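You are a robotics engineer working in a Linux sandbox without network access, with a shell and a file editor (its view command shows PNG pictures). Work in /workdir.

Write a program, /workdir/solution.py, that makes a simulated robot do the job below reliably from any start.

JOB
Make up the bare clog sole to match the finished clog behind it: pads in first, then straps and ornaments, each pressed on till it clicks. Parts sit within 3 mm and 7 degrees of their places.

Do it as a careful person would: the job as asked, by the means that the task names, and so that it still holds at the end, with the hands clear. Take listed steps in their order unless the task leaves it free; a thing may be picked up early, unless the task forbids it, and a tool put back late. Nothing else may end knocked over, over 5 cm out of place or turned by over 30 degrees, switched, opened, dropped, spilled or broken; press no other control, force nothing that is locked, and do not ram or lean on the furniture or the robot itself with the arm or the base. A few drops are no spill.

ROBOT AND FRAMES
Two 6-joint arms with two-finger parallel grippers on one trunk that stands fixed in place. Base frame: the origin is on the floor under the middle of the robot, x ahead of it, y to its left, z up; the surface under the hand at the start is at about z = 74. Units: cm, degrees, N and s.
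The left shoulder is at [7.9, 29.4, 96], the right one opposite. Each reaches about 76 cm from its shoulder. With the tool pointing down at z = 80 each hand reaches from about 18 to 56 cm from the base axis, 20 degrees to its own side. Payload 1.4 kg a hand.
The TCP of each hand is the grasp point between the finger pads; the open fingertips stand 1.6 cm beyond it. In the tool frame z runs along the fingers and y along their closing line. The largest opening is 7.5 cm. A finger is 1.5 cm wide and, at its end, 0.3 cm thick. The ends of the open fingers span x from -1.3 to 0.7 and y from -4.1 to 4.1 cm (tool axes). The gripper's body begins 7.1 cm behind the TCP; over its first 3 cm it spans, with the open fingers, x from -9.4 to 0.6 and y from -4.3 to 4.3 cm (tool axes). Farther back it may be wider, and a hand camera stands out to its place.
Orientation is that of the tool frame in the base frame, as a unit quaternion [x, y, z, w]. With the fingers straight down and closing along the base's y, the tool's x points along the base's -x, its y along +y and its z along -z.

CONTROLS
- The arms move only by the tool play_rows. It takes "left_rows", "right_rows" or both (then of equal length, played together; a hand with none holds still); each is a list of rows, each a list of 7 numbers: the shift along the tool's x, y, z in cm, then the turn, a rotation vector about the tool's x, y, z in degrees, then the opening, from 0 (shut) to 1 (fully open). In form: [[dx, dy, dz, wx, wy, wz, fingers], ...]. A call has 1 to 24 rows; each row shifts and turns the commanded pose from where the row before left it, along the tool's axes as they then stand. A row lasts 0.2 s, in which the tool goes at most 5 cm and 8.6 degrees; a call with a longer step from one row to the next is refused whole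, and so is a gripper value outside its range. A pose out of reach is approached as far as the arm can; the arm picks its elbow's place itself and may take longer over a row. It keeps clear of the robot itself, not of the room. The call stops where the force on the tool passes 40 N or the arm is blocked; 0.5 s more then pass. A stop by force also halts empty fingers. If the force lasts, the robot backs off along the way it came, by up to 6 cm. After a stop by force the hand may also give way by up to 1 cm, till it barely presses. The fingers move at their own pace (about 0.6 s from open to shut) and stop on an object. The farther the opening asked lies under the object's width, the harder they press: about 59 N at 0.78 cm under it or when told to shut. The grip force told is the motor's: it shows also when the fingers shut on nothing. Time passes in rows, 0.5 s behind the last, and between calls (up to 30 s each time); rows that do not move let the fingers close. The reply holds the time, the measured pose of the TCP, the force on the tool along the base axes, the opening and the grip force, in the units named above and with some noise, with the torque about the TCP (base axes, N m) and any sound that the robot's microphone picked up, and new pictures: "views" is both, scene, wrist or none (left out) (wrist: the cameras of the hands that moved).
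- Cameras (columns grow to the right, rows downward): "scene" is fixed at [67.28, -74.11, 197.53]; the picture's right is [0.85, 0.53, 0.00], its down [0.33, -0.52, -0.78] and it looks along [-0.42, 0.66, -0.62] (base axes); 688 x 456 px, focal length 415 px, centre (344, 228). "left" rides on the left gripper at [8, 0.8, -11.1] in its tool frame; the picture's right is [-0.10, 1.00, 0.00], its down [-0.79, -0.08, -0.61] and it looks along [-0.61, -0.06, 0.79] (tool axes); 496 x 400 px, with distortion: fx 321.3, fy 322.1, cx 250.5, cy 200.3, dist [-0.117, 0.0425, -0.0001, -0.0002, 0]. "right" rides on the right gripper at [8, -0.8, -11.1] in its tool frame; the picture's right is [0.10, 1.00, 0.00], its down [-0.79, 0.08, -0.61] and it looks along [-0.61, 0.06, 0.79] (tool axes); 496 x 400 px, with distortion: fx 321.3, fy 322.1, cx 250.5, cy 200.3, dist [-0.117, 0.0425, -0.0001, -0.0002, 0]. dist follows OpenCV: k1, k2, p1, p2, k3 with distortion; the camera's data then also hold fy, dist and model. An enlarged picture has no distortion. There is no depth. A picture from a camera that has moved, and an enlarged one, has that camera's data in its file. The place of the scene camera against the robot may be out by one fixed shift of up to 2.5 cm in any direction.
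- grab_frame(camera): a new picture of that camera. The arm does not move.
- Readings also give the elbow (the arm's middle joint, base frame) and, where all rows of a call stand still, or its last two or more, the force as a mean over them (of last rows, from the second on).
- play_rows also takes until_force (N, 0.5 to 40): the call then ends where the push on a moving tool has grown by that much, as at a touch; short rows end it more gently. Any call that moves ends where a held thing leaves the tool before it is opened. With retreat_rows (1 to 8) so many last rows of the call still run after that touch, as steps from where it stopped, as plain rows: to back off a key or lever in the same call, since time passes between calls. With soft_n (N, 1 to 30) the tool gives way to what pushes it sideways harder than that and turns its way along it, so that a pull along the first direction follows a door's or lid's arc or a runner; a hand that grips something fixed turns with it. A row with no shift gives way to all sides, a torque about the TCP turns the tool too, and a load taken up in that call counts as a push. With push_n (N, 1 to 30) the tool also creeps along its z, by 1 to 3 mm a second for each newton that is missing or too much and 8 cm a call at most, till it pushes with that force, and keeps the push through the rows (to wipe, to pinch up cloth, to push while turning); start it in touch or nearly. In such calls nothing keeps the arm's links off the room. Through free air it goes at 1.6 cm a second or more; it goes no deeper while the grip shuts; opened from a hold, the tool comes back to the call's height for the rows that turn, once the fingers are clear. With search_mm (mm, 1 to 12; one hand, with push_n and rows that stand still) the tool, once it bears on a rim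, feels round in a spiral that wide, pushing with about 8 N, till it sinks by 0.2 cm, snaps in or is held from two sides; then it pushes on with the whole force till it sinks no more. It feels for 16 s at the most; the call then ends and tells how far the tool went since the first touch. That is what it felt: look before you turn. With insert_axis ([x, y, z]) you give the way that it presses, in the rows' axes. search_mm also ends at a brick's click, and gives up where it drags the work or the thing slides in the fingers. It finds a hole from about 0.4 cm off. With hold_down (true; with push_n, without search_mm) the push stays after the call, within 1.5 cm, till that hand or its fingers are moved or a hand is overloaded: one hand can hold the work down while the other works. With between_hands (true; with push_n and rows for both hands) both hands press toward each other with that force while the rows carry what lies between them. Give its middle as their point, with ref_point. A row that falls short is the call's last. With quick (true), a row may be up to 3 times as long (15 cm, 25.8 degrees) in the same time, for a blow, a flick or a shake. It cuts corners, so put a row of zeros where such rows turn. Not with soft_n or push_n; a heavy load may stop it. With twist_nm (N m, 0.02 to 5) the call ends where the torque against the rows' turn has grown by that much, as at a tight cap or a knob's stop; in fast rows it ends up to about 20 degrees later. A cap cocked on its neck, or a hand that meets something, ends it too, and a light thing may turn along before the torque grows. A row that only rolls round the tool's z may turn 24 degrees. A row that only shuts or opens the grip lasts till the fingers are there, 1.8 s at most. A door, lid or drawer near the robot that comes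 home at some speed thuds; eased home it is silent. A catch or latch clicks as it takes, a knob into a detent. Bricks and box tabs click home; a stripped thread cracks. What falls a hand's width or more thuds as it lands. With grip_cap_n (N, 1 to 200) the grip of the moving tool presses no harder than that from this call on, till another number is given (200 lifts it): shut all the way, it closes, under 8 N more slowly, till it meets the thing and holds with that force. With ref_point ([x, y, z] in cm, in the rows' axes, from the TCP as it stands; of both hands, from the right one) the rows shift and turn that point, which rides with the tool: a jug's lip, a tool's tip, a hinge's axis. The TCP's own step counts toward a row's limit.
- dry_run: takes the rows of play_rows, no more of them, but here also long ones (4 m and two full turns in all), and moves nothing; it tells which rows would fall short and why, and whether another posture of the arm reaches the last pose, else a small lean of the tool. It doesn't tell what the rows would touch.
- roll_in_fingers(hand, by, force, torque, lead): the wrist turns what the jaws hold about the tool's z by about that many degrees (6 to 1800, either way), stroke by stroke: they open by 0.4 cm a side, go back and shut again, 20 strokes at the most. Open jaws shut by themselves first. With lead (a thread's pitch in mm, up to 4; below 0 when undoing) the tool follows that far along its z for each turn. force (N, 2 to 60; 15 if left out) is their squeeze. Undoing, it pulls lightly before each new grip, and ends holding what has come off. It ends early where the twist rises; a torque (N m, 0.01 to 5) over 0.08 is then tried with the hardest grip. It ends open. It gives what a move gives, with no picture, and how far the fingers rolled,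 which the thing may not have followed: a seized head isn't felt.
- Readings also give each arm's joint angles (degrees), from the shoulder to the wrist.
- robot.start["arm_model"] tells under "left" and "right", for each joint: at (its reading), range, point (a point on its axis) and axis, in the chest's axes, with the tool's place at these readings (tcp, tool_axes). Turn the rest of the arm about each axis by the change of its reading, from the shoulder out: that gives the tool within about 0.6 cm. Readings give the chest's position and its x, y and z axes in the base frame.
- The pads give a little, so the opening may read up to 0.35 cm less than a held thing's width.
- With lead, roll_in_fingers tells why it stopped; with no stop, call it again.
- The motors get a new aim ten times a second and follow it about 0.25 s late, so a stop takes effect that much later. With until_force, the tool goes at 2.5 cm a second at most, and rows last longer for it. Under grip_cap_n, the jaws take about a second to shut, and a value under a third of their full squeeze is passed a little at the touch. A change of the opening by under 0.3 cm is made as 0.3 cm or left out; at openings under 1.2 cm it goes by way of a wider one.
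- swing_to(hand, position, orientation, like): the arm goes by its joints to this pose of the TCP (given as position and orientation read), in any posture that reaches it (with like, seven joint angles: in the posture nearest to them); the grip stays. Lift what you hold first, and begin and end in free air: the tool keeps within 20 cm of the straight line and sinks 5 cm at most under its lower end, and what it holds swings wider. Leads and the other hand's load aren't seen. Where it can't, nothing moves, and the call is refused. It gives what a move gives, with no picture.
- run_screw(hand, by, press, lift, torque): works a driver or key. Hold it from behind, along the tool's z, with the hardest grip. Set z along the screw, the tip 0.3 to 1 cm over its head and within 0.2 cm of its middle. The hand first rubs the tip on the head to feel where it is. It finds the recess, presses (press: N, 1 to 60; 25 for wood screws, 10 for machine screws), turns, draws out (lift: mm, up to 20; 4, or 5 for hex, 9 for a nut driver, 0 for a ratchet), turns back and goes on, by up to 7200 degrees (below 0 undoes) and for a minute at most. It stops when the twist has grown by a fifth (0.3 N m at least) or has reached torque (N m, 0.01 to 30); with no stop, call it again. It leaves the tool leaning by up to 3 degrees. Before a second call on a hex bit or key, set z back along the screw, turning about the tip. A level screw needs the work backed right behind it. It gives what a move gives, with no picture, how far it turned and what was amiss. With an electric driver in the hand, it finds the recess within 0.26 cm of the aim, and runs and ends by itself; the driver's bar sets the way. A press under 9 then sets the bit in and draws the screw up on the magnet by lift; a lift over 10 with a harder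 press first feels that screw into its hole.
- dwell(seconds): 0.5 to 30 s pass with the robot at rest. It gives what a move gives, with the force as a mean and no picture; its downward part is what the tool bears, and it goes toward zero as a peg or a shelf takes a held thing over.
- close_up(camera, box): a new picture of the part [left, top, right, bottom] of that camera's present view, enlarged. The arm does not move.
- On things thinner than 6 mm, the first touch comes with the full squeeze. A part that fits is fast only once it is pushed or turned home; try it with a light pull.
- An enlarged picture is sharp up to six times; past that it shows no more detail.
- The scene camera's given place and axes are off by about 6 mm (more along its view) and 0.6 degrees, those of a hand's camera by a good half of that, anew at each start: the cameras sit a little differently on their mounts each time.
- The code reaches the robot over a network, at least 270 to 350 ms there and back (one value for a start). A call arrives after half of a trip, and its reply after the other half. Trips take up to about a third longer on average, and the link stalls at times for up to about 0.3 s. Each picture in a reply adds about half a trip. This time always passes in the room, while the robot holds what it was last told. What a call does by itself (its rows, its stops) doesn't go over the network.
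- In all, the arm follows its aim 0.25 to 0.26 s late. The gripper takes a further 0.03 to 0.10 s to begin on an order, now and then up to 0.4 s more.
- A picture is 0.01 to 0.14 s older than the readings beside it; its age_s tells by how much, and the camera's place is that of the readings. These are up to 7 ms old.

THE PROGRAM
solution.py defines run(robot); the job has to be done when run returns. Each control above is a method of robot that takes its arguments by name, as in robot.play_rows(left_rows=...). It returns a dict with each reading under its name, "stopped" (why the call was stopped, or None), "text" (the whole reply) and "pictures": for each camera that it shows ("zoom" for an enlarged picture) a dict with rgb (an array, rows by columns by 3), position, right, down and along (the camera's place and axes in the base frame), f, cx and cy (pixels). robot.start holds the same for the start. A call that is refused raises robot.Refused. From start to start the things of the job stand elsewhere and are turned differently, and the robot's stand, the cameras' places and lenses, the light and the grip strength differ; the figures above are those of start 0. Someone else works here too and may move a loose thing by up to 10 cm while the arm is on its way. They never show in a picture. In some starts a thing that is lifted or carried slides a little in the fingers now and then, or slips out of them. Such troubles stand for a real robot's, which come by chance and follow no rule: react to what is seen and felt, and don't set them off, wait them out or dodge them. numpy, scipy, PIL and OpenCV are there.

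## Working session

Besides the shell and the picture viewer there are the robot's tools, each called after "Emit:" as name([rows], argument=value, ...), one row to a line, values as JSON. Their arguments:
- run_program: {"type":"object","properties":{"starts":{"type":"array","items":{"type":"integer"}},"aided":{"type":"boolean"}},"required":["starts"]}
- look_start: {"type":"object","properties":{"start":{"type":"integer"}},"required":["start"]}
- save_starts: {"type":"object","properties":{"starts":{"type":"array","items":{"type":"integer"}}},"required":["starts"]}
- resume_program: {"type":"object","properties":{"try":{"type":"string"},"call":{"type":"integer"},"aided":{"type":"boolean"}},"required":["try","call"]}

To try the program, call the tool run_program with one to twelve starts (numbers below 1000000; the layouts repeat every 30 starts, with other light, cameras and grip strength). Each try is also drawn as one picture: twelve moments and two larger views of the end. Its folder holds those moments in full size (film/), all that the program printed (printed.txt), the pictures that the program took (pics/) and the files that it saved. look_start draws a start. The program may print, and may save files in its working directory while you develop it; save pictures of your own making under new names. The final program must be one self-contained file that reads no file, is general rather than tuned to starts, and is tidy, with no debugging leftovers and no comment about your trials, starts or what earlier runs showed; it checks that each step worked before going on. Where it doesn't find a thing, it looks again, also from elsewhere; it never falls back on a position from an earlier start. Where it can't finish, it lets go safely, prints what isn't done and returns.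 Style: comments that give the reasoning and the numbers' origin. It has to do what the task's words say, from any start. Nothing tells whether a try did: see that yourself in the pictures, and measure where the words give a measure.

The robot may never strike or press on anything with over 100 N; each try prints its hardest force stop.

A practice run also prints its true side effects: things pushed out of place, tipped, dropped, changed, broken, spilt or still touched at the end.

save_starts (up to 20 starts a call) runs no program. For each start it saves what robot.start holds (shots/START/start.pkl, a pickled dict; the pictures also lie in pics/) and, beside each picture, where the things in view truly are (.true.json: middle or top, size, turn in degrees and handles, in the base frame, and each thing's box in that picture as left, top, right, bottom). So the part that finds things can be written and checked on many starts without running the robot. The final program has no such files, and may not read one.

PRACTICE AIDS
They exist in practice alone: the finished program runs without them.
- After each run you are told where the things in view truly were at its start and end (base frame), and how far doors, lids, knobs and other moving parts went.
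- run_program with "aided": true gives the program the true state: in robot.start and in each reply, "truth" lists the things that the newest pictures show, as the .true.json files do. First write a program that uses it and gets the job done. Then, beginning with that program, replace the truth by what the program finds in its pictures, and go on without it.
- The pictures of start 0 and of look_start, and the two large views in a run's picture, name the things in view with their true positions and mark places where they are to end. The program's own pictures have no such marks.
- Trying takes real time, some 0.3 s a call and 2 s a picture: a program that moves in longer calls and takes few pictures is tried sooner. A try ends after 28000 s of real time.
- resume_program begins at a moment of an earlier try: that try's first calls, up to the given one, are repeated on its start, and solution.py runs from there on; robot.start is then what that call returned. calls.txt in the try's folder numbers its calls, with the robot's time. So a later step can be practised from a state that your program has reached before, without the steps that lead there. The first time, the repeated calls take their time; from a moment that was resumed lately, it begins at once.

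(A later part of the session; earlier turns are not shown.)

```bash
cd /workdir && cat src/f_plan.py
```

```text
# ----------------------------------------------------------------------------- planning

HOVER = 2.5          # the last look before a grip or a fit is from this far above it
BACK_OUT = 3.0       # having let go, the fingers first draw back this far along their length


class Bench:
    """What is known to lie where."""

    def __init__(self):
        self.pads, self.straps, self.ornaments = make_parts()
        self.parts = self.pads + self.straps + self.ornaments
        self.sole = Sole(self.parts)
        self.pattern = []         # the riser and the finished clog on it
        self.mat = np.zeros((WORK_AREA[1] - WORK_AREA[0]).astype(int), np.uint8)      # 1 cm cells seen to be mat
        self.mat_outline = None
        # The plate that the arms stand on and the mast, as the scene camera shows them.
        self.robot = [Block(np.eye(4), (-20, -48, 80), (11, 48, 92)), Block(np.eye(4), (-20, -4, 80), (3, 4, 200))]
        # Things may be moved unseen, so hands travel above them all: at first above the finished clog.
        self.ceiling = BENCH_Z + RISER[2] + CLOG_HEIGHT

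    def things(self, *without):
        return [t for t in [self.sole] + self.parts + self.pattern if t.pose is not None and t not in without]

    def known(self, *without):
        return [(thing, thing.pose) for thing in self.things(*without)]

    def in_recess(self, part):
        """Whether it is a pad that lies near enough to its seat to have sunk in, at least on one side."""
        return isinstance(part, Pad) and np.linalg.norm((self.sole.pose @ part.seat - part.pose)[:2, 3]) < 1.5

    def loose(self):
        return [part for part in self.parts if not part.seated]

    def clearance(self, balls, *without):
        return min(gap_between(thing, balls) for thing in self.things(*without) + self.robot)

    def in_front(self, thing, place, shot):
        """The known things that may hide some of a thing at this place from the camera."""
        ends, eye = apply(place, thing.solid.points[::5]), shot.camera[:3, 3]
        ends = ends[ends[:, 2] > ends[:, 2].mean()]
        points = np.vstack([eye + share * (ends - eye) for share in np.linspace(0.3, 0.97, 16)])
        return [(other, other.pose) for other in self.things(thing)
                if gap_between(other, np.c_[points, np.zeros(len(points))]) < 0]

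    def note_mat(self, shot):
        cells = np.moveaxis(np.indices(self.mat.shape), 0, -1) + WORK_AREA[0] + 0.5
        points = apply(inv(shot.camera), np.dstack([cells, np.full(self.mat.shape, BENCH_Z)]))
        pixels = shot.view.project(points)
        seen = shot.view.holds(pixels) & (np.linalg.norm(points[..., :2], axis=-1) < points[..., 2])
        self.mat |= seen & (sample(colour_mask(shot, "mat") & (1 - shot.hidden()), pixels) > 0)
        cells = np.argwhere(cv2.erode(self.mat, np.ones((3, 3))))
        if len(cells):
            self.mat_outline = cv2.convexHull((cells + WORK_AREA[0] + 0.5).astype(np.float32))

    def beyond_mat(self, points):
        """How far the farthest of these points lies outside the mat. There stand other people's things."""
        return max((-cv2.pointPolygonTest(self.mat_outline, tuple(map(float, p[:2])), True) for p in points), default=0)


def part_balls(part):
    return np.c_[part.solid.points[::5], np.zeros(len(part.solid.points[::5]))]


def grip_from_above(tilt, lowest, band):
    """Tool pose whose fingers close along y, reach down to `lowest`, and bear on a band of heights around x = 0."""
    tool = turn(y=-tilt) @ DOWN
    (z0, front, back0, _), (z1, _, back1, _) = Fingers.SECTIONS[:2]
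    along, across = (k.ravel() for k in np.mgrid[0:1:30j, 0:1:15j])
    width = front - back0 - (back1 - back0) * along
    face = apply(tool, np.c_[front - across * width, 0 * along, z0 + (z1 - z0) * along])
    rise = lowest - face[:, 2].min()
    bearing = (face[:, 2] + rise > band[0]) & (face[:, 2] + rise < band[1])
    return shift(-np.average(face[bearing, 0], weights=width[bearing]), 0, rise) @ tool


class Grasp:
    """A way to hold a part: the tool's pose in the part's frame, the width held and the opening before."""

    def __init__(self, tool, width):
        self.tool, self.width, self.opening = tool, width, width and min(width + 1.6, FULL_OPENING)

    def spun(self, angle):
        return Grasp(turn(z=angle) @ self.tool, self.width)

    def centred(self, held):
        """Where a part that stood at `held` in the tool's frame is once the fingers have shut on it."""
        x, _, z, _, pitch, _ = unstep(held @ self.tool)
        return step((x, 0, z, 0, pitch, 0)) @ inv(self.tool)


def top_grasps(part, tilt):
    """The grips for seating a part. They leave free as much of a pad or ornament as has to go in first."""
    if isinstance(part, Strap):      # across the crown, so that both feet are pushed alike
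        tool = grip_from_above(tilt, part.height - 1.3, (part.height - 0.4, part.height))
        return [Grasp(turn(z=90) @ tool, part.width)]
    if isinstance(part, Pad):
        tool = grip_from_above(tilt, 0.42, (0, part.height))
        return [Grasp(tool, part.width), Grasp(turn(z=90) @ tool, part.length)]
    return [Grasp(turn(z=spin) @ grip_from_above(tilt, 0.22, (0, part.height)), part.width)
            for spin in range(0, part.symmetry, 30)]


def short_grasps(strap, tilt):
    """Grips across a strap short of its crown, which reach that much farther. They won't do for pressing it home."""
    return [Grasp(shift(0, -short, -0.1 * short ** 2) @ grasp.tool, grasp.width)
            for grasp in top_grasps(strap, tilt) for short in (0.8, 1.6)]


def leg_grasp(strap, side, facing, tilt):
    """The grip on the straight part of one leg of a lying strap."""
    tool = shift(1.2, side * strap.half_span) @ turn(z=facing) @ grip_from_above(tilt, 1.0, (0, 2))
    return Grasp(inv(LYING) @ tool, 0.4)


class Move:
    """One arm takes a part and brings it to `to`: a pose in the sole's frame, or else one on the mat."""

    def __init__(self, kind, arm, grasp, to):
        self.kind, self.arm, self.grasp, self.to = kind, arm, grasp, to      # the kind is seat, carry or drag


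def best_first(ways):
    return sorted((way for way in ways if way[0] < np.inf), key=lambda way: way[0])


class Planner:
    """Chooses the arm and the grip. The tool can only lean about its closing line, which keeps the
    fingers flat on the part; leaning forwards adds up to 17 cm of reach, leaning back 7 cm near the robot."""

    # At the ends of this range the gripper's body or the camera is 2 cm above the mat. A strap is held higher up.
    TILTS = (-37, -30, -23, -16, -8, 0, 8, 16, 23, 30, 35, 39, 43, 47)
    STRAP_TILTS = TILTS + (52, 57)
    # A lying strap is taken with the tool leaning 46 degrees over its crown, and turned up till it is
    # 6 degrees short of upright: that leaves the camera, then the gripper, 2 cm above the mat. It
    # drops the rest by itself, as the highest strap does from anywhere within 15 degrees.
    RIGHTING_TILT = 46
    NEARLY_UP = shift(x=1) @ turn(y=6) @ shift(x=-1)
    AWKWARD = 12.0            # the cost of a grip with the arm all but stretched
    EXTRA_MOVE = 4.0          # the cost of putting a part down and taking it up again

    def __init__(self, arms, bench):
        self.arms, self.bench = arms, bench
        self.failed = []      # (arm, pose) where moves with the present part went wrong; the next had better differ

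    def cost(self, arm, part, place, grasp, slack=False):
        """How awkward it is to hold the part there, coming from above and backing out; infinite if impossible.

        A plan keeps margins in hand; with `slack`, as it is carried out, they may be used up.
        """
        tool, margin, least_gap = place @ grasp.tool, *((1.0, -0.3) if slack else (4.0, 0.15))
        q, backed = arm.solve(tool, None, margin), tool @ shift(z=-BACK_OUT)
        around = [] if q is None else [arm.solve(at, q, margin) for at in (shift(z=HOVER) @ tool, backed)]
        if q is None or any(angles is None for angles in around):
            return np.inf
        elbow = min(map(arm.bend, around + [q]))      # a stretched arm is clumsy
        # A part on the mat may be seen a few millimetres too high or low, but the hand goes by the part.
        under = [self.bench.sole, getattr(part, "strap", None)] if place[2, 3] > BENCH_Z + 2 else []
        raised = shift(z=0 if under else BENCH_Z - apply(place, part.solid.points)[:, 2].min())
        balls = np.vstack([moved_balls(raised @ at, Fingers(grasp.opening).balls) for at in (tool, backed)])
        over_mat = (balls[:, 2] - BENCH_Z - balls[:, 3])[balls[:, 3] > 1].min()
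        gap = min(self.bench.clearance(balls, part, *under), over_mat - 1)
        if gap < least_gap:
            return np.inf
        outside = self.bench.beyond_mat(balls[(balls[:, 3] > 1.4) & (balls[:, 2] - balls[:, 3] < BENCH_Z + 7)])
        view = np.linspace(apply(shift(z=HOVER) @ tool, CAMERA_AT), apply(tool, (0, 0, TIP - 0.5)), 12)[1:-1]
        hidden = self.bench.clearance(np.c_[view, np.full(len(view), 0.3)], part, *under) < 0
        failures = sum(np.exp(-np.sum((difference(tool, at) / 15) ** 2)) for other, at in self.failed if other is arm)
        return ((max(55 - elbow, 0) / 12) ** 2 + (q[5] / 90) ** 2 + ((q[4] - 90) / 35) ** 2 + (180 - lean(tool)) / 20
                + 2 * max(1 - gap, 0) + max(outside - 2, 0) + 6 * hidden + 3 * failures)

    def cheapest(self, arm, part, place, grasp):
        """The cost and turn of the best of the part's like-looking headings."""
        return min((self.cost(arm, part, place @ turn(z=spin), grasp), spin) for spin in range(0, 360, part.symmetry))

    def ways_to_hold(self, part, place, tilts, grasps=top_grasps):
        """(cost, arm, grasp) for an upright part, the cheapest first. An oval held by its ends is apt to spin out."""
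        return best_first((cost + grasp.width - part.width, arm, grasp.spun(spin))
                          for arm in self.arms for tilt in tilts for grasp in grasps(part, tilt)
                          for cost, spin in [self.cheapest(arm, part, place, grasp)])

    def ways_to_take_lying(self, strap, place, facings, tilts):
        grasps = [leg_grasp(strap, side, facing, tilt) for side in (-1, 1) for facing in facings for tilt in tilts]
        return best_first((self.cost(arm, strap, place, grasp), arm, grasp) for arm in self.arms for grasp in grasps)

    def ways_to_touch(self, part, point, tilts):
        """Ways to set the shut fingertips on a point of a part. With the camera turned aside they reach farthest."""
        ways = []
        for arm in self.arms:
            for tilt, yaw in ((a, b) for a in tilts for b in (0, -45, 45, -90, 90)):
                tool = turn(z=arm.bearing(point)) @ turn(y=-tilt) @ turn(z=yaw) @ DOWN
                grasp = Grasp(inv(part.pose) @ shift(*(point - Fingers.lowest(tool))) @ tool, 0)
                ways.append((self.cost(arm, part, part.pose, grasp), arm, grasp))
        return best_first(ways)

    def for_pressing(self, ways):
        """A leaning tool sees the seat badly and can't press hard, so here its lean counts for more."""
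        return best_first((cost + ((180 - lean(grasp.tool)) / 19) ** 3, arm, grasp) for cost, arm, grasp in ways)

    def ways_to_seat(self, part):
        return self.for_pressing(self.ways_to_hold(part, self.bench.sole.pose @ part.seat, self.TILTS))

    def straight_home(self, part, place, seatings):
        """The cost and the best single move from there to the part's seat."""
        best = (np.inf, None)
        for cost, arm, grasp in seatings:
            if cost < best[0]:
                more, spin = self.cheapest(arm, part, place, grasp)
                if cost + more < best[0]:
                    best = (cost + more, Move("seat", arm, grasp.spun(spin), part.seat @ turn(z=-spin)))
        return best

    def to_the_mat(self, part, start, ways, rest, onward):
        """The cost and the best move to a free spot of the mat, `onward` being the cost of going on from there."""
        sole, best, usable = self.bench.sole, (np.inf, None), 0
        spots = [start] + [np.array((x, y)) for x in range(24, 60, 4) for y in range(-24, 44, 4)]

        def detour(spot):       # beyond 42 cm from its shoulder an arm has to stretch
            stretch = max(np.linalg.norm(spot - ways[0][1].points[0, :2]) - 42, 0)
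            return np.linalg.norm(spot - start) / 20 + np.linalg.norm(spot - sole.pose[:2, 3]) / 40 + stretch / 6

        for spot in sorted(spots, key=detour) if ways else []:
            if self.bench.clearance(np.array([(*spot, BENCH_Z + 1, 0)]), part) < 4:
                continue
            options = []
            for yaw in range(0, 360, 30):
                place = shift(*spot, BENCH_Z) @ turn(z=yaw) @ rest
                balls = moved_balls(place, part_balls(part))
                if self.bench.clearance(balls, part) > 2.5 and self.bench.beyond_mat(balls[::4]) < 0:
                    options += [(cost + self.cost(arm, part, place, grasp), Move("carry", arm, grasp, place))
                                for cost, arm, grasp in ways[:3]]
            options = [(cost + detour(spot) + onward(move.to), move)
                       for cost, move in sorted(options, key=lambda option: option[0])[:6] if cost < np.inf]
            best = min([best] + options, key=lambda option: option[0])
            usable += any(cost < np.inf for cost, _ in options)
            if usable == 8:
                break
        return best

    def way_to_drag(self, part):
        """A move that drags a flat part over the mat, under the fingertips, to where it is easier to take."""
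        def trouble(place):
            holds = self.ways_to_hold(part, place, self.TILTS[1::2])
            return (min([way[0] for way in holds] + [30])
                    + min(np.linalg.norm((place[:3, 3] - arm.points[0])[:2]) for arm in self.arms) / 2)

        best = (trouble(part.pose) - 1, None)
        near = (-max(part.width / 2 - 1.2, 0), 0, part.height)      # 1.2 inside its near edge, so that it trails
        ways = self.ways_to_touch(part, part.pose[:3, 3] + near, self.STRAP_TILTS)
        for direction in range(0, 360, 20):
            usable = ways[:8]
            for length in range(2, 13, 2):
                place = shift(*rot((0, 0, direction)) @ (length, 0, 0)) @ part.pose
                balls = moved_balls(place, part_balls(part))
                usable = [way for way in usable if self.cost(way[1], part, place, way[2]) < np.inf]
                if not usable or self.bench.clearance(balls, part) < 1 or self.bench.beyond_mat([place[:3, 3]]) > 3:
                    break
                if length % 4 == 0 or length == 2:
                    cost, arm, grasp = usable[0]
                    option = (trouble(place) + (cost - ways[0][0]) / 2 + length / 5, Move("drag", arm, grasp, place))
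                    best = min(best, option, key=lambda option: option[0])
        return best[1]

    def next_move(self, part):
        start, seatings = part.pose[:2, 3], self.ways_to_seat(part)
        if not seatings:
            raise Setback("no arm reaches its seat")

        def home_from(place):
            return self.straight_home(part, place, seatings[:4])[0]

        def ways_to_right(place):
            return self.ways_to_take_lying(part, place, [180], [self.RIGHTING_TILT])

        if lean(part.pose) < 45:
            cost, move = self.straight_home(part, part.pose, seatings)
            if cost > seatings[0][0] + self.EXTRA_MOVE + 2:      # it may be better to hand it on by way of the mat
                strap = isinstance(part, Strap)
                ways = self.ways_to_hold(part, part.pose, self.STRAP_TILTS if strap else self.TILTS)
                awkward = not ways or ways[0][0] > self.AWKWARD
                if awkward and strap:
                    ways = self.ways_to_hold(part, part.pose, self.STRAP_TILTS, short_grasps) or ways
                relay_cost, relay = self.to_the_mat(part, start, ways, np.eye(4), home_from)
                move = relay if relay_cost + self.EXTRA_MOVE / 2 < cost else move
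                if awkward and not strap:
                    move = self.way_to_drag(part) or move
        else:
            ways = ways_to_right(part.pose)
            _, move = self.to_the_mat(part, start, ways, self.NEARLY_UP,
                                      lambda place: min(home_from(place @ inv(self.NEARLY_UP)), 40))
            if not move or ways[0][0] > self.AWKWARD:      # little room or reach to right it: lay it elsewhere first
                ways = self.ways_to_take_lying(part, part.pose, [0, 180], self.TILTS)
                move = self.to_the_mat(part, start, ways, LYING, lambda place: min(
                    [way[0] for way in ways_to_right(place)], default=np.inf))[1] or move
        if not move:
            raise Setback("no arm reaches it")
        return move

    def way_out(self, arm):
        """A move that puts down what the arm holds, standing or lying as it now hangs."""
        part, place = arm.part, arm.tool() @ arm.held
        ways = [(0, arm, Grasp(inv(arm.held), arm.gap))]
        for rest in sorted(part.rests + (self.NEARLY_UP,), key=lambda rest: abs(lean(rest) - lean(place))):
            _, move = self.to_the_mat(part, place[:2, 3], ways, rest, lambda place: 0)
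            if move:
                return move
        raise Setback("there is nowhere to put it down")
```

```bash
cd /workdir && cat src/c_models.py src/e_find.py
```

```text
# ----------------------------------------------------------------------------- the clog
# All sizes were measured by fitting these same models to close-ups taken from several sides.

BENCH_Z = 74.0
SOLE_HEIGHT, CLOG_HEIGHT = 3.4, 9.6
RISER = (28.0, 12.5, 4.0)          # the block that the finished clog stands on
PLAY = 0.05                        # between a part and the wall of its slot or recess
# The sole's frame lies in its flat top, x towards the toe.
SOLE_OUTLINE = np.array([
    (12.68, 0.26), (12.58, 1.45), (12.27, 2.17), (11.71, 2.75), (10.44, 3.56), (9.06, 4.15), (7.7, 4.47),
    (4.93, 4.84), (3.64, 4.68), (1.89, 4.31), (-1.39, 3.42), (-3.0, 3.03), (-5.34, 3.04), (-6.94, 2.97),
    (-8.53, 2.83), (-10.45, 2.31), (-11.28, 1.94), (-12.01, 1.41), (-12.33, 0.79), (-12.43, -0.1),
    (-12.34, -0.99), (-11.96, -1.68), (-11.33, -2.16), (-9.78, -2.83), (-8.74, -3.16), (-7.46, -3.36),
    (-6.17, -3.49), (-2.97, -3.65), (-0.24, -4.23), (1.63, -4.57), (3.31, -4.81), (5.0, -4.9),
    (7.54, -4.34), (8.97, -3.91), (10.58, -3.1), (11.79, -2.21), (12.24, -1.68), (12.58, -0.97)])
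LYING = shift(z=1.0) @ turn(y=90)  # a strap on its side, its crown towards x


def level_rim(outline, z, gap, hole=False):
    """Points along a closed anticlockwise outline, and at each the direction away from the material."""
    points, ahead = along_line(np.vstack([outline, outline[:1]]), gap)
    outward = ahead[:, ::-1] * ((-1, 1) if hole else (1, -1))
    return np.c_[points, np.full(len(points), z)], np.c_[outward, np.zeros(len(points))]


def faces_camera(points, outward, seen_at):
    return (unit(inv(seen_at)[:3, 3] - points) * outward).sum(1)


class Part:
    """A loose part. Its frame lies in the middle of its underside, z up."""

    rests = (np.eye(4),)              # the ways in which it can lie on a level surface
    depth = 0.0                       # how far it goes in, from the first touch to its seat
    caught = 0.0                      # once it has sunk this far, it has found the hole

    def __init__(self, name, colour, solid, seat, symmetry):
        self.name, self.colour, self.solid = name, colour, solid
        self.face = solid             # what of it always shows its colour
        self.seat = seat              # its place in the sole's frame
        self.symmetry = symmetry      # a turn about z after which it looks the same
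        self.height = solid.points[:, 2].max()
        self.boxes = [(solid.points.min(0), solid.points.max(0))]
        self.pose = None              # where it is known to be, in the base frame
        self.last = None              # where it was before it went missing
        self.rim = None               # the edge of its top
        self.handled = False          # once it has been in the fingers, it may turn up on the sole too
        self.seated = self.done = False

    def lose(self, spot):
        self.pose, self.last, self.seated, self.done = None, spot[:2], False, False

    def paint(self, view, seen_at, mask):
        return self.solid.paint(view, seen_at, mask)

    def look_for(self, cues, seen_at):
        cues.floor = self.depth + 0.1 if self.seated else -np.inf
        cues.outline(self.solid, seen_at, self.colour)


class Pad(Part):
    """An oval 0.8 thick. In the finished clog it stands 0.2 to 0.3 proud of the sole."""

    depth, caught = 0.6, 0.28

    def __init__(self, name, length, width, x, y):
        self.edge = ellipse(length / 2, width / 2)
        super().__init__(name, "pad", Solid.prism(self.edge, [(0, 1), (0.8, 1)]), shift(x, y, -self.depth), 180)
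        self.length, self.width, self.rim = length, width, level_rim(self.edge, 0.8, 0.2)

    def holes(self):
        return [self.edge + PLAY * unit(self.edge) + self.seat[:2, 3]]

    def look_for(self, cues, seen_at):
        """Besides the outline, the near edge of its top, which is lighter than its side."""
        super().look_for(cues, seen_at)
        points, outward = self.rim
        near = faces_camera(points, outward, seen_at) > 0.1
        cues.rim(points[near], outward[near], seen_at, "pad")


class Strap(Part):
    """A rigid arch, 2 wide (x) and 0.4 thick: two straight legs under a slightly squared half ellipse."""

    rests = (np.eye(4), LYING)
    width, depth, caught = 2.0, 1.0, 0.5

    def __init__(self, colour, half_span, leg, rise, x, y):
        self.half_span, self.leg, self.rise = half_span, leg, rise
        middle, outward = self.arch(np.linspace(0, 180, 25))
        middle = np.vstack([(half_span, 0), (half_span, 0.17), middle, (-half_span, 0.17), (-half_span, 0)])
        outward = np.vstack([(1, 0), (1, 0), outward, (-1, 0), (-1, 0)])
        section = np.array([(1, .155), (.955, .2), (-.955, .2), (-1, .155),
                            (-1, -.155), (-.955, -.2), (.955, -.2), (1, -.155)])
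        taper = np.r_[0.5, np.ones(len(middle) - 2), 0.5]      # the feet are chamfered
        rings = [np.c_[section[:, 0], m + k * section[:, 1:] * o] for m, o, k in zip(middle, outward, taper)]
        super().__init__(colour + " strap", colour, Solid(rings), shift(x, y, -self.depth), 180)
        # The brass stud for an ornament, and its washer.
        self.stud = Solid.prism(ellipse(0.3, 0.3, 12),
                                [(self.height, 2), (self.height + 0.1, 1), (self.height + 0.55, 1)])
        self.boxes[0][1][2] += 0.55
        self.rim = level_rim(ellipse(0.3, 0.3), self.height + 0.55, 0.2)
        # Two rows of 25 stitches, 0.75 to either side and evenly spread over the arch's angle.
        middle, outward = self.arch(np.linspace(5, 175, 25))
        self.stitches = np.vstack([np.c_[np.full(25, side), middle + 0.22 * outward] for side in (-0.752, 0.752)])
        self.stitch_normals = np.tile(np.c_[np.zeros(25), outward], (2, 1))

    def arch(self, angles):
        """Points (y, z) on the arch's middle line, and its outward normals."""
        cos, sin, power = np.cos(np.radians(angles)), np.maximum(np.sin(np.radians(angles)), 1e-9), 0.82
        return (np.c_[self.half_span * cos, self.leg + self.rise * sin ** power],
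                unit(np.c_[self.rise * power * sin ** (power - 1) * cos, self.half_span * sin]))

    def holes(self):
        corners = np.array([(1, 1), (-1, 1), (-1, -1), (1, -1)]) * (1 + PLAY, 0.2 + PLAY)
        return [corners + self.seat[:2, 3] + (0, side * self.half_span) for side in (-1, 1)]

    def paint(self, view, seen_at, mask):
        return self.stud.paint(view, seen_at, super().paint(view, seen_at, mask))

    def look_for(self, cues, seen_at):
        others = cues.hidden
        cues.hidden = others | cv2.dilate(self.stud.paint(cues.view, seen_at, cues.view.blank()), np.ones((5, 5)))
        super().look_for(cues, seen_at)
        seen = apply(seen_at, self.stitches)
        # Stitches count once the outline has settled, if they face the camera and show as separate specks.
        if cues.reach <= 4 and cues.view.focal[0] / seen_at[2, 3] > 22:
            facing = (unit(seen) * (self.stitch_normals @ seen_at[:3, :3].T)).sum(1) < -0.3
            cues.dots(self.stitches[facing], cues.view.project(seen[facing]))
        cues.hidden = others


class Ornament(Part):
    """A button 0.8 high with a low dome on top and a socket for a strap's stud below."""

    depth, caught = 0.5, 0.25

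    def __init__(self, name, colour, edge, width, symmetry):
        self.width = width
        super().__init__(name, colour, Solid.prism(edge, [(0, 1), (0.8, 1)]), None, symmetry)
        self.rim, self.dome = level_rim(edge, 0.8, 0.1), level_rim(ellipse(0.485, 0.485), 0.8, 0.2, hole=True)
        self.face, self.strap = Solid.prism(edge, [(0.75, 1), (0.8, 1)]), None

    def look_for(self, cues, seen_at):
        """Only its flat top shows well: that is brighter than its sides and its dome."""
        points, outward = self.rim
        near = faces_camera(points, outward, seen_at) > 0
        cues.rim(points[near], outward[near], seen_at, "bright")
        cues.rim(points[~near], outward[~near], seen_at, "bright", plain=False)
        cues.rim(*self.dome, seen_at, "bright", noise=2.0)


def make_parts():
    """The pads, the straps from the lowest to the highest, and the ornaments."""
    angle = np.linspace(0, 2 * np.pi, 72, endpoint=False)
    petals = ellipse(1, 1, 72) * (1.158 + 0.34 * np.abs(np.sin(3 * angle)))[:, None]
    pads = [Pad("long pad", 6.2, 4.0, 5.343, 0.087), Pad("round pad", 5.0, 4.2, -7.885, -0.212)]
    straps = [Strap("yellow", 2.983, 1.44, 2.25, 8.746, 0.16), Strap("red", 3.995, 1.5, 3.285, 4.944, 0.0),
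              Strap("blue", 3.355, 1.58, 4.41, 1.144, -0.22)]
    ornaments = [Ornament("brass ornament", "yellow", ellipse(0.855, 0.855, 32), 1.7, 30) for _ in range(2)]
    return pads, straps, ornaments + [Ornament("flower ornament", "white", petals, 2.7, 60)]


class Sole:
    """A sole with whatever is already seated on it."""

    def __init__(self, parts):
        self.parts = parts
        self.pose = None
        self.solid = Solid.prism(SOLE_OUTLINE, [(-SOLE_HEIGHT, 1), (0, 1)])
        self.boxes = [(np.array([x0, -y, -SOLE_HEIGHT]), np.array([x1, y, 0]))
                      for x0, x1, y in ((-12.5, -1.5, 3.7), (-1.5, 10, 4.9), (10, 12.7, 3.6))]
        self.outline = level_rim(SOLE_OUTLINE, 0, 0.4)
        self.rims = {part: [np.concatenate(k) for k in zip(*(level_rim(h, 0, 0.25, True) for h in part.holes()))]
                     for part in parts if not isinstance(part, Ornament)}

    def bears(self, place):
        return cv2.pointPolygonTest(SOLE_OUTLINE.astype(np.float32), tuple((inv(self.pose) @ place)[:2, 3]), False) > 0

    def put(self, place):
        self.pose = place
        for part in self.parts:
            if part.seated:
                part.pose = place @ part.seat

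    def paint(self, view, seen_at, mask):
        return self.solid.paint(view, seen_at, mask)

    def look_for(self, cues, seen_at):
        others, covered = cues.hidden, cues.view.blank()
        standing = [part for part in self.parts if part.seated and not isinstance(part, Pad)]
        # Ornaments hide straps, and a strap those that are farther from the camera.
        for part in sorted(standing, key=lambda part: (isinstance(part, Strap),
                                                       np.linalg.norm(apply(seen_at @ part.seat, (0, 0, 3))))):
            if isinstance(part, Strap):
                cues.seat = part.seat
                part.look_for(cues, seen_at @ part.seat)
                cues.seat, cues.floor = np.eye(4), -np.inf
            cues.hidden = others | cv2.dilate(part.paint(cues.view, seen_at @ part.seat, covered), np.ones((7, 7)))
        cues.rim(*self.outline, seen_at, "wood", noise=1.5)
        for part, rim in self.rims.items():
            if not part.seated:
                cues.rim(*rim, seen_at, "wood")
        cues.hidden = others


# ----------------------------------------------------------------------------- finding things

WORK_AREA = np.array([(12.0, -42.0), (88.0, 60.0)])      # what the two arms can reach of the bench


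def fit_near(thing, shot, place, spread, reaches, others=()):
    """Refine a thing's pose from a guess in the base frame. The fit's `place` is the result there.

    The spread is given along the level, along the vertical, about the level and about the vertical.
    """
    to_camera, spread = inv(shot.camera), np.repeat(spread, (2, 1, 2, 1))
    fit = Fit(thing, [shot.sight(others=others)], to_camera @ place, to_camera, spread, reaches)
    fit.place = shot.camera @ fit.pose
    return fit


def search_sole(sole, shot):
    """Find the sole anywhere in a picture: match its shape from above, then fit the best matches."""
    cell, corner, half = 0.5, np.array([0.0, -45.0]), 30
    x, y = np.meshgrid(corner[0] + cell * np.arange(200), corner[1] + cell * np.arange(230))
    points = apply(inv(shot.camera), np.stack([x, y, np.full_like(x, BENCH_Z + SOLE_HEIGHT)], -1))
    pixels = shot.view.project(points)
    seen = (shot.view.holds(pixels, 1) & (np.linalg.norm(points[..., :2], axis=-1) < 1.2 * points[..., 2])
            & (sample(shot.hidden(), pixels) == 0)).astype(np.float32)
    colours = sample(shot.view.rgb, pixels)
    wood, mat = likeness("wood", colours) * seen, likeness("mat", colours) * seen
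    inner = np.zeros((2 * half + 1, 2 * half + 1), np.float32)
    cv2.fillPoly(inner, [np.round(SOLE_OUTLINE / cell + half).astype(np.int32)], 1)
    around = cv2.dilate(inner, cv2.getStructuringElement(cv2.MORPH_ELLIPSE, (9, 9))) - inner
    matches = []
    for yaw in range(0, 180, 6):
        spin = cv2.getRotationMatrix2D((half, half), -yaw, 1)
        inside, ring = (cv2.warpAffine(m, spin, m.shape) for m in (inner, around))
        for flip in (1, -1):     # wood inside and mat around count for it, their opposites against it
            match = (cv2.matchTemplate(2 * wood - seen, inside[::flip, ::flip].copy(), cv2.TM_CCORR)
                     + cv2.matchTemplate(mat - 1.5 * wood, ring[::flip, ::flip].copy(), cv2.TM_CCORR))
            _, value, _, spot = cv2.minMaxLoc(match)
            matches.append((value, yaw + 90 - 90 * flip, corner + cell * (np.array(spot) + half)))
    best, tried = None, []
    for _, yaw, spot in sorted(matches, key=lambda m: -m[0]):
        if len(tried) < 5 and not any(abs(wrap(yaw - a)) < 15 and np.linalg.norm(spot - b) < 4 for a, b in tried):
            tried.append((yaw, spot))
            guess = shift(*spot, BENCH_Z + SOLE_HEIGHT) @ turn(z=yaw)
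            fit = fit_near(sole, shot, guess, (3, 1.5, 3, 10), (12, 8, 6, 4, 3, 2))
            on_bench = fit.place[2, 3] < guess[2, 3] + 0.6 * RISER[2]      # and so not the finished clog
            if on_bench and fit.score > 0.75 and fit.count > (best.count if best else 80):
                best = fit
                if best.score > 0.9:
                    break
    return best


def colour_mask(shot, colour):
    """Where the picture has a colour, with stitches filled in and thin fringes taken away."""
    mask, block = (likeness(colour, shot.view.rgb) > 0.5).astype(np.uint8), np.ones((3, 3))
    return cv2.morphologyEx(cv2.morphologyEx(mask, cv2.MORPH_CLOSE, block), cv2.MORPH_OPEN, block)


def fit_part(part, shot, place, spread, reaches, others=()):
    """As fit_near. `merit` also asks that the colour just fills the outline; `shown` is the share in sight."""
    fit = fit_near(part, shot, place, spread, reaches, others)
    free = 1 - shot.hidden(others, 1)
    drawn = part.solid.paint(shot.view, fit.pose, shot.view.blank())
    border = int(0.4 * shot.view.focal[0] / max(fit.pose[2, 3], 5)) + 1
    coloured = colour_mask(shot, part.colour) & free & cv2.dilate(drawn, np.ones((2 * border + 1,) * 2))
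    inside = shot.view.holds(shot.view.project(apply(fit.pose, part.solid.points)), 0).mean()
    fit.shown = inside * (drawn & free).sum() / max(drawn.sum(), 1)
    face = part.face.paint(shot.view, fit.pose, shot.view.blank()) & free
    fit.cover = (face & coloured).sum() / max((face | coloured & (1 - drawn)).sum(), 1)
    fit.merit = fit.score * fit.cover
    return fit


def match_patch(part, shot, patch, floor, others):
    """The best fit of a part resting at height `floor` to a patch of its colour, or None.

    Every rest and heading is drawn over the patch; the two that cover it best are refined.
    """
    view, camera = shot.view, shot.camera
    to_camera, free = inv(camera), 1 - shot.hidden(others, 1)

    def drawn(place):
        return part.solid.paint(view, to_camera @ place, view.blank()) & free

    def ground(mask, z):
        moments = cv2.moments(mask)
        ray = camera[:3, :3] @ view.rays(np.array([moments["m10"], moments["m01"]]) / max(moments["m00"], 1))
        return camera[:3, 3] + ray * (z - camera[2, 3]) / min(ray[2], -0.05)

    guesses, area = [], np.count_nonzero(patch)
    for rest in part.rests:
        middle = apply(rest, part.solid.points.mean(0))
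        spot = ground(patch, floor + middle[2])
        if not (WORK_AREA[0] < spot[:2]).all() or not (spot[:2] < WORK_AREA[1]).all():
            return None
        for yaw in range(0, part.symmetry if lean(rest) < 45 else 360, 15):
            place = shift(*spot) @ turn(z=yaw) @ shift(*-middle) @ rest
            mask = drawn(place)
            if not 0.15 < np.count_nonzero(mask) / area < 6:
                break
            place = shift(*(spot - ground(mask, spot[2]))) @ place
            mask = drawn(place)
            guesses.append((np.count_nonzero(mask & patch) / np.count_nonzero(mask | patch), place))
    fits = [fit_part(part, shot, place, (1, 0.15, 0.5, 15), (6, 4, 3, 2), others)
            for cover, place in sorted(guesses, key=lambda g: -g[0])[:2] if cover > 0.45]
    return max(fits, key=lambda fit: fit.merit, default=None)


def search_part(part, shot, floor, others=()):
    """Likely places of a part resting at height `floor`, best first. Known things (`others`) are left out."""
    mask = colour_mask(shot, part.colour) & (1 - shot.hidden(others, 1))
    count, labels, stats, _ = cv2.connectedComponentsWithStats(mask)
    fits = [match_patch(part, shot, (labels == i).astype(np.uint8), floor, others)
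            for i in range(1, count) if stats[i, 4] > 40]
    return sorted((fit for fit in fits if fit and fit.merit > 0.35 and fit.shown > 0.6), key=lambda fit: -fit.merit)
```

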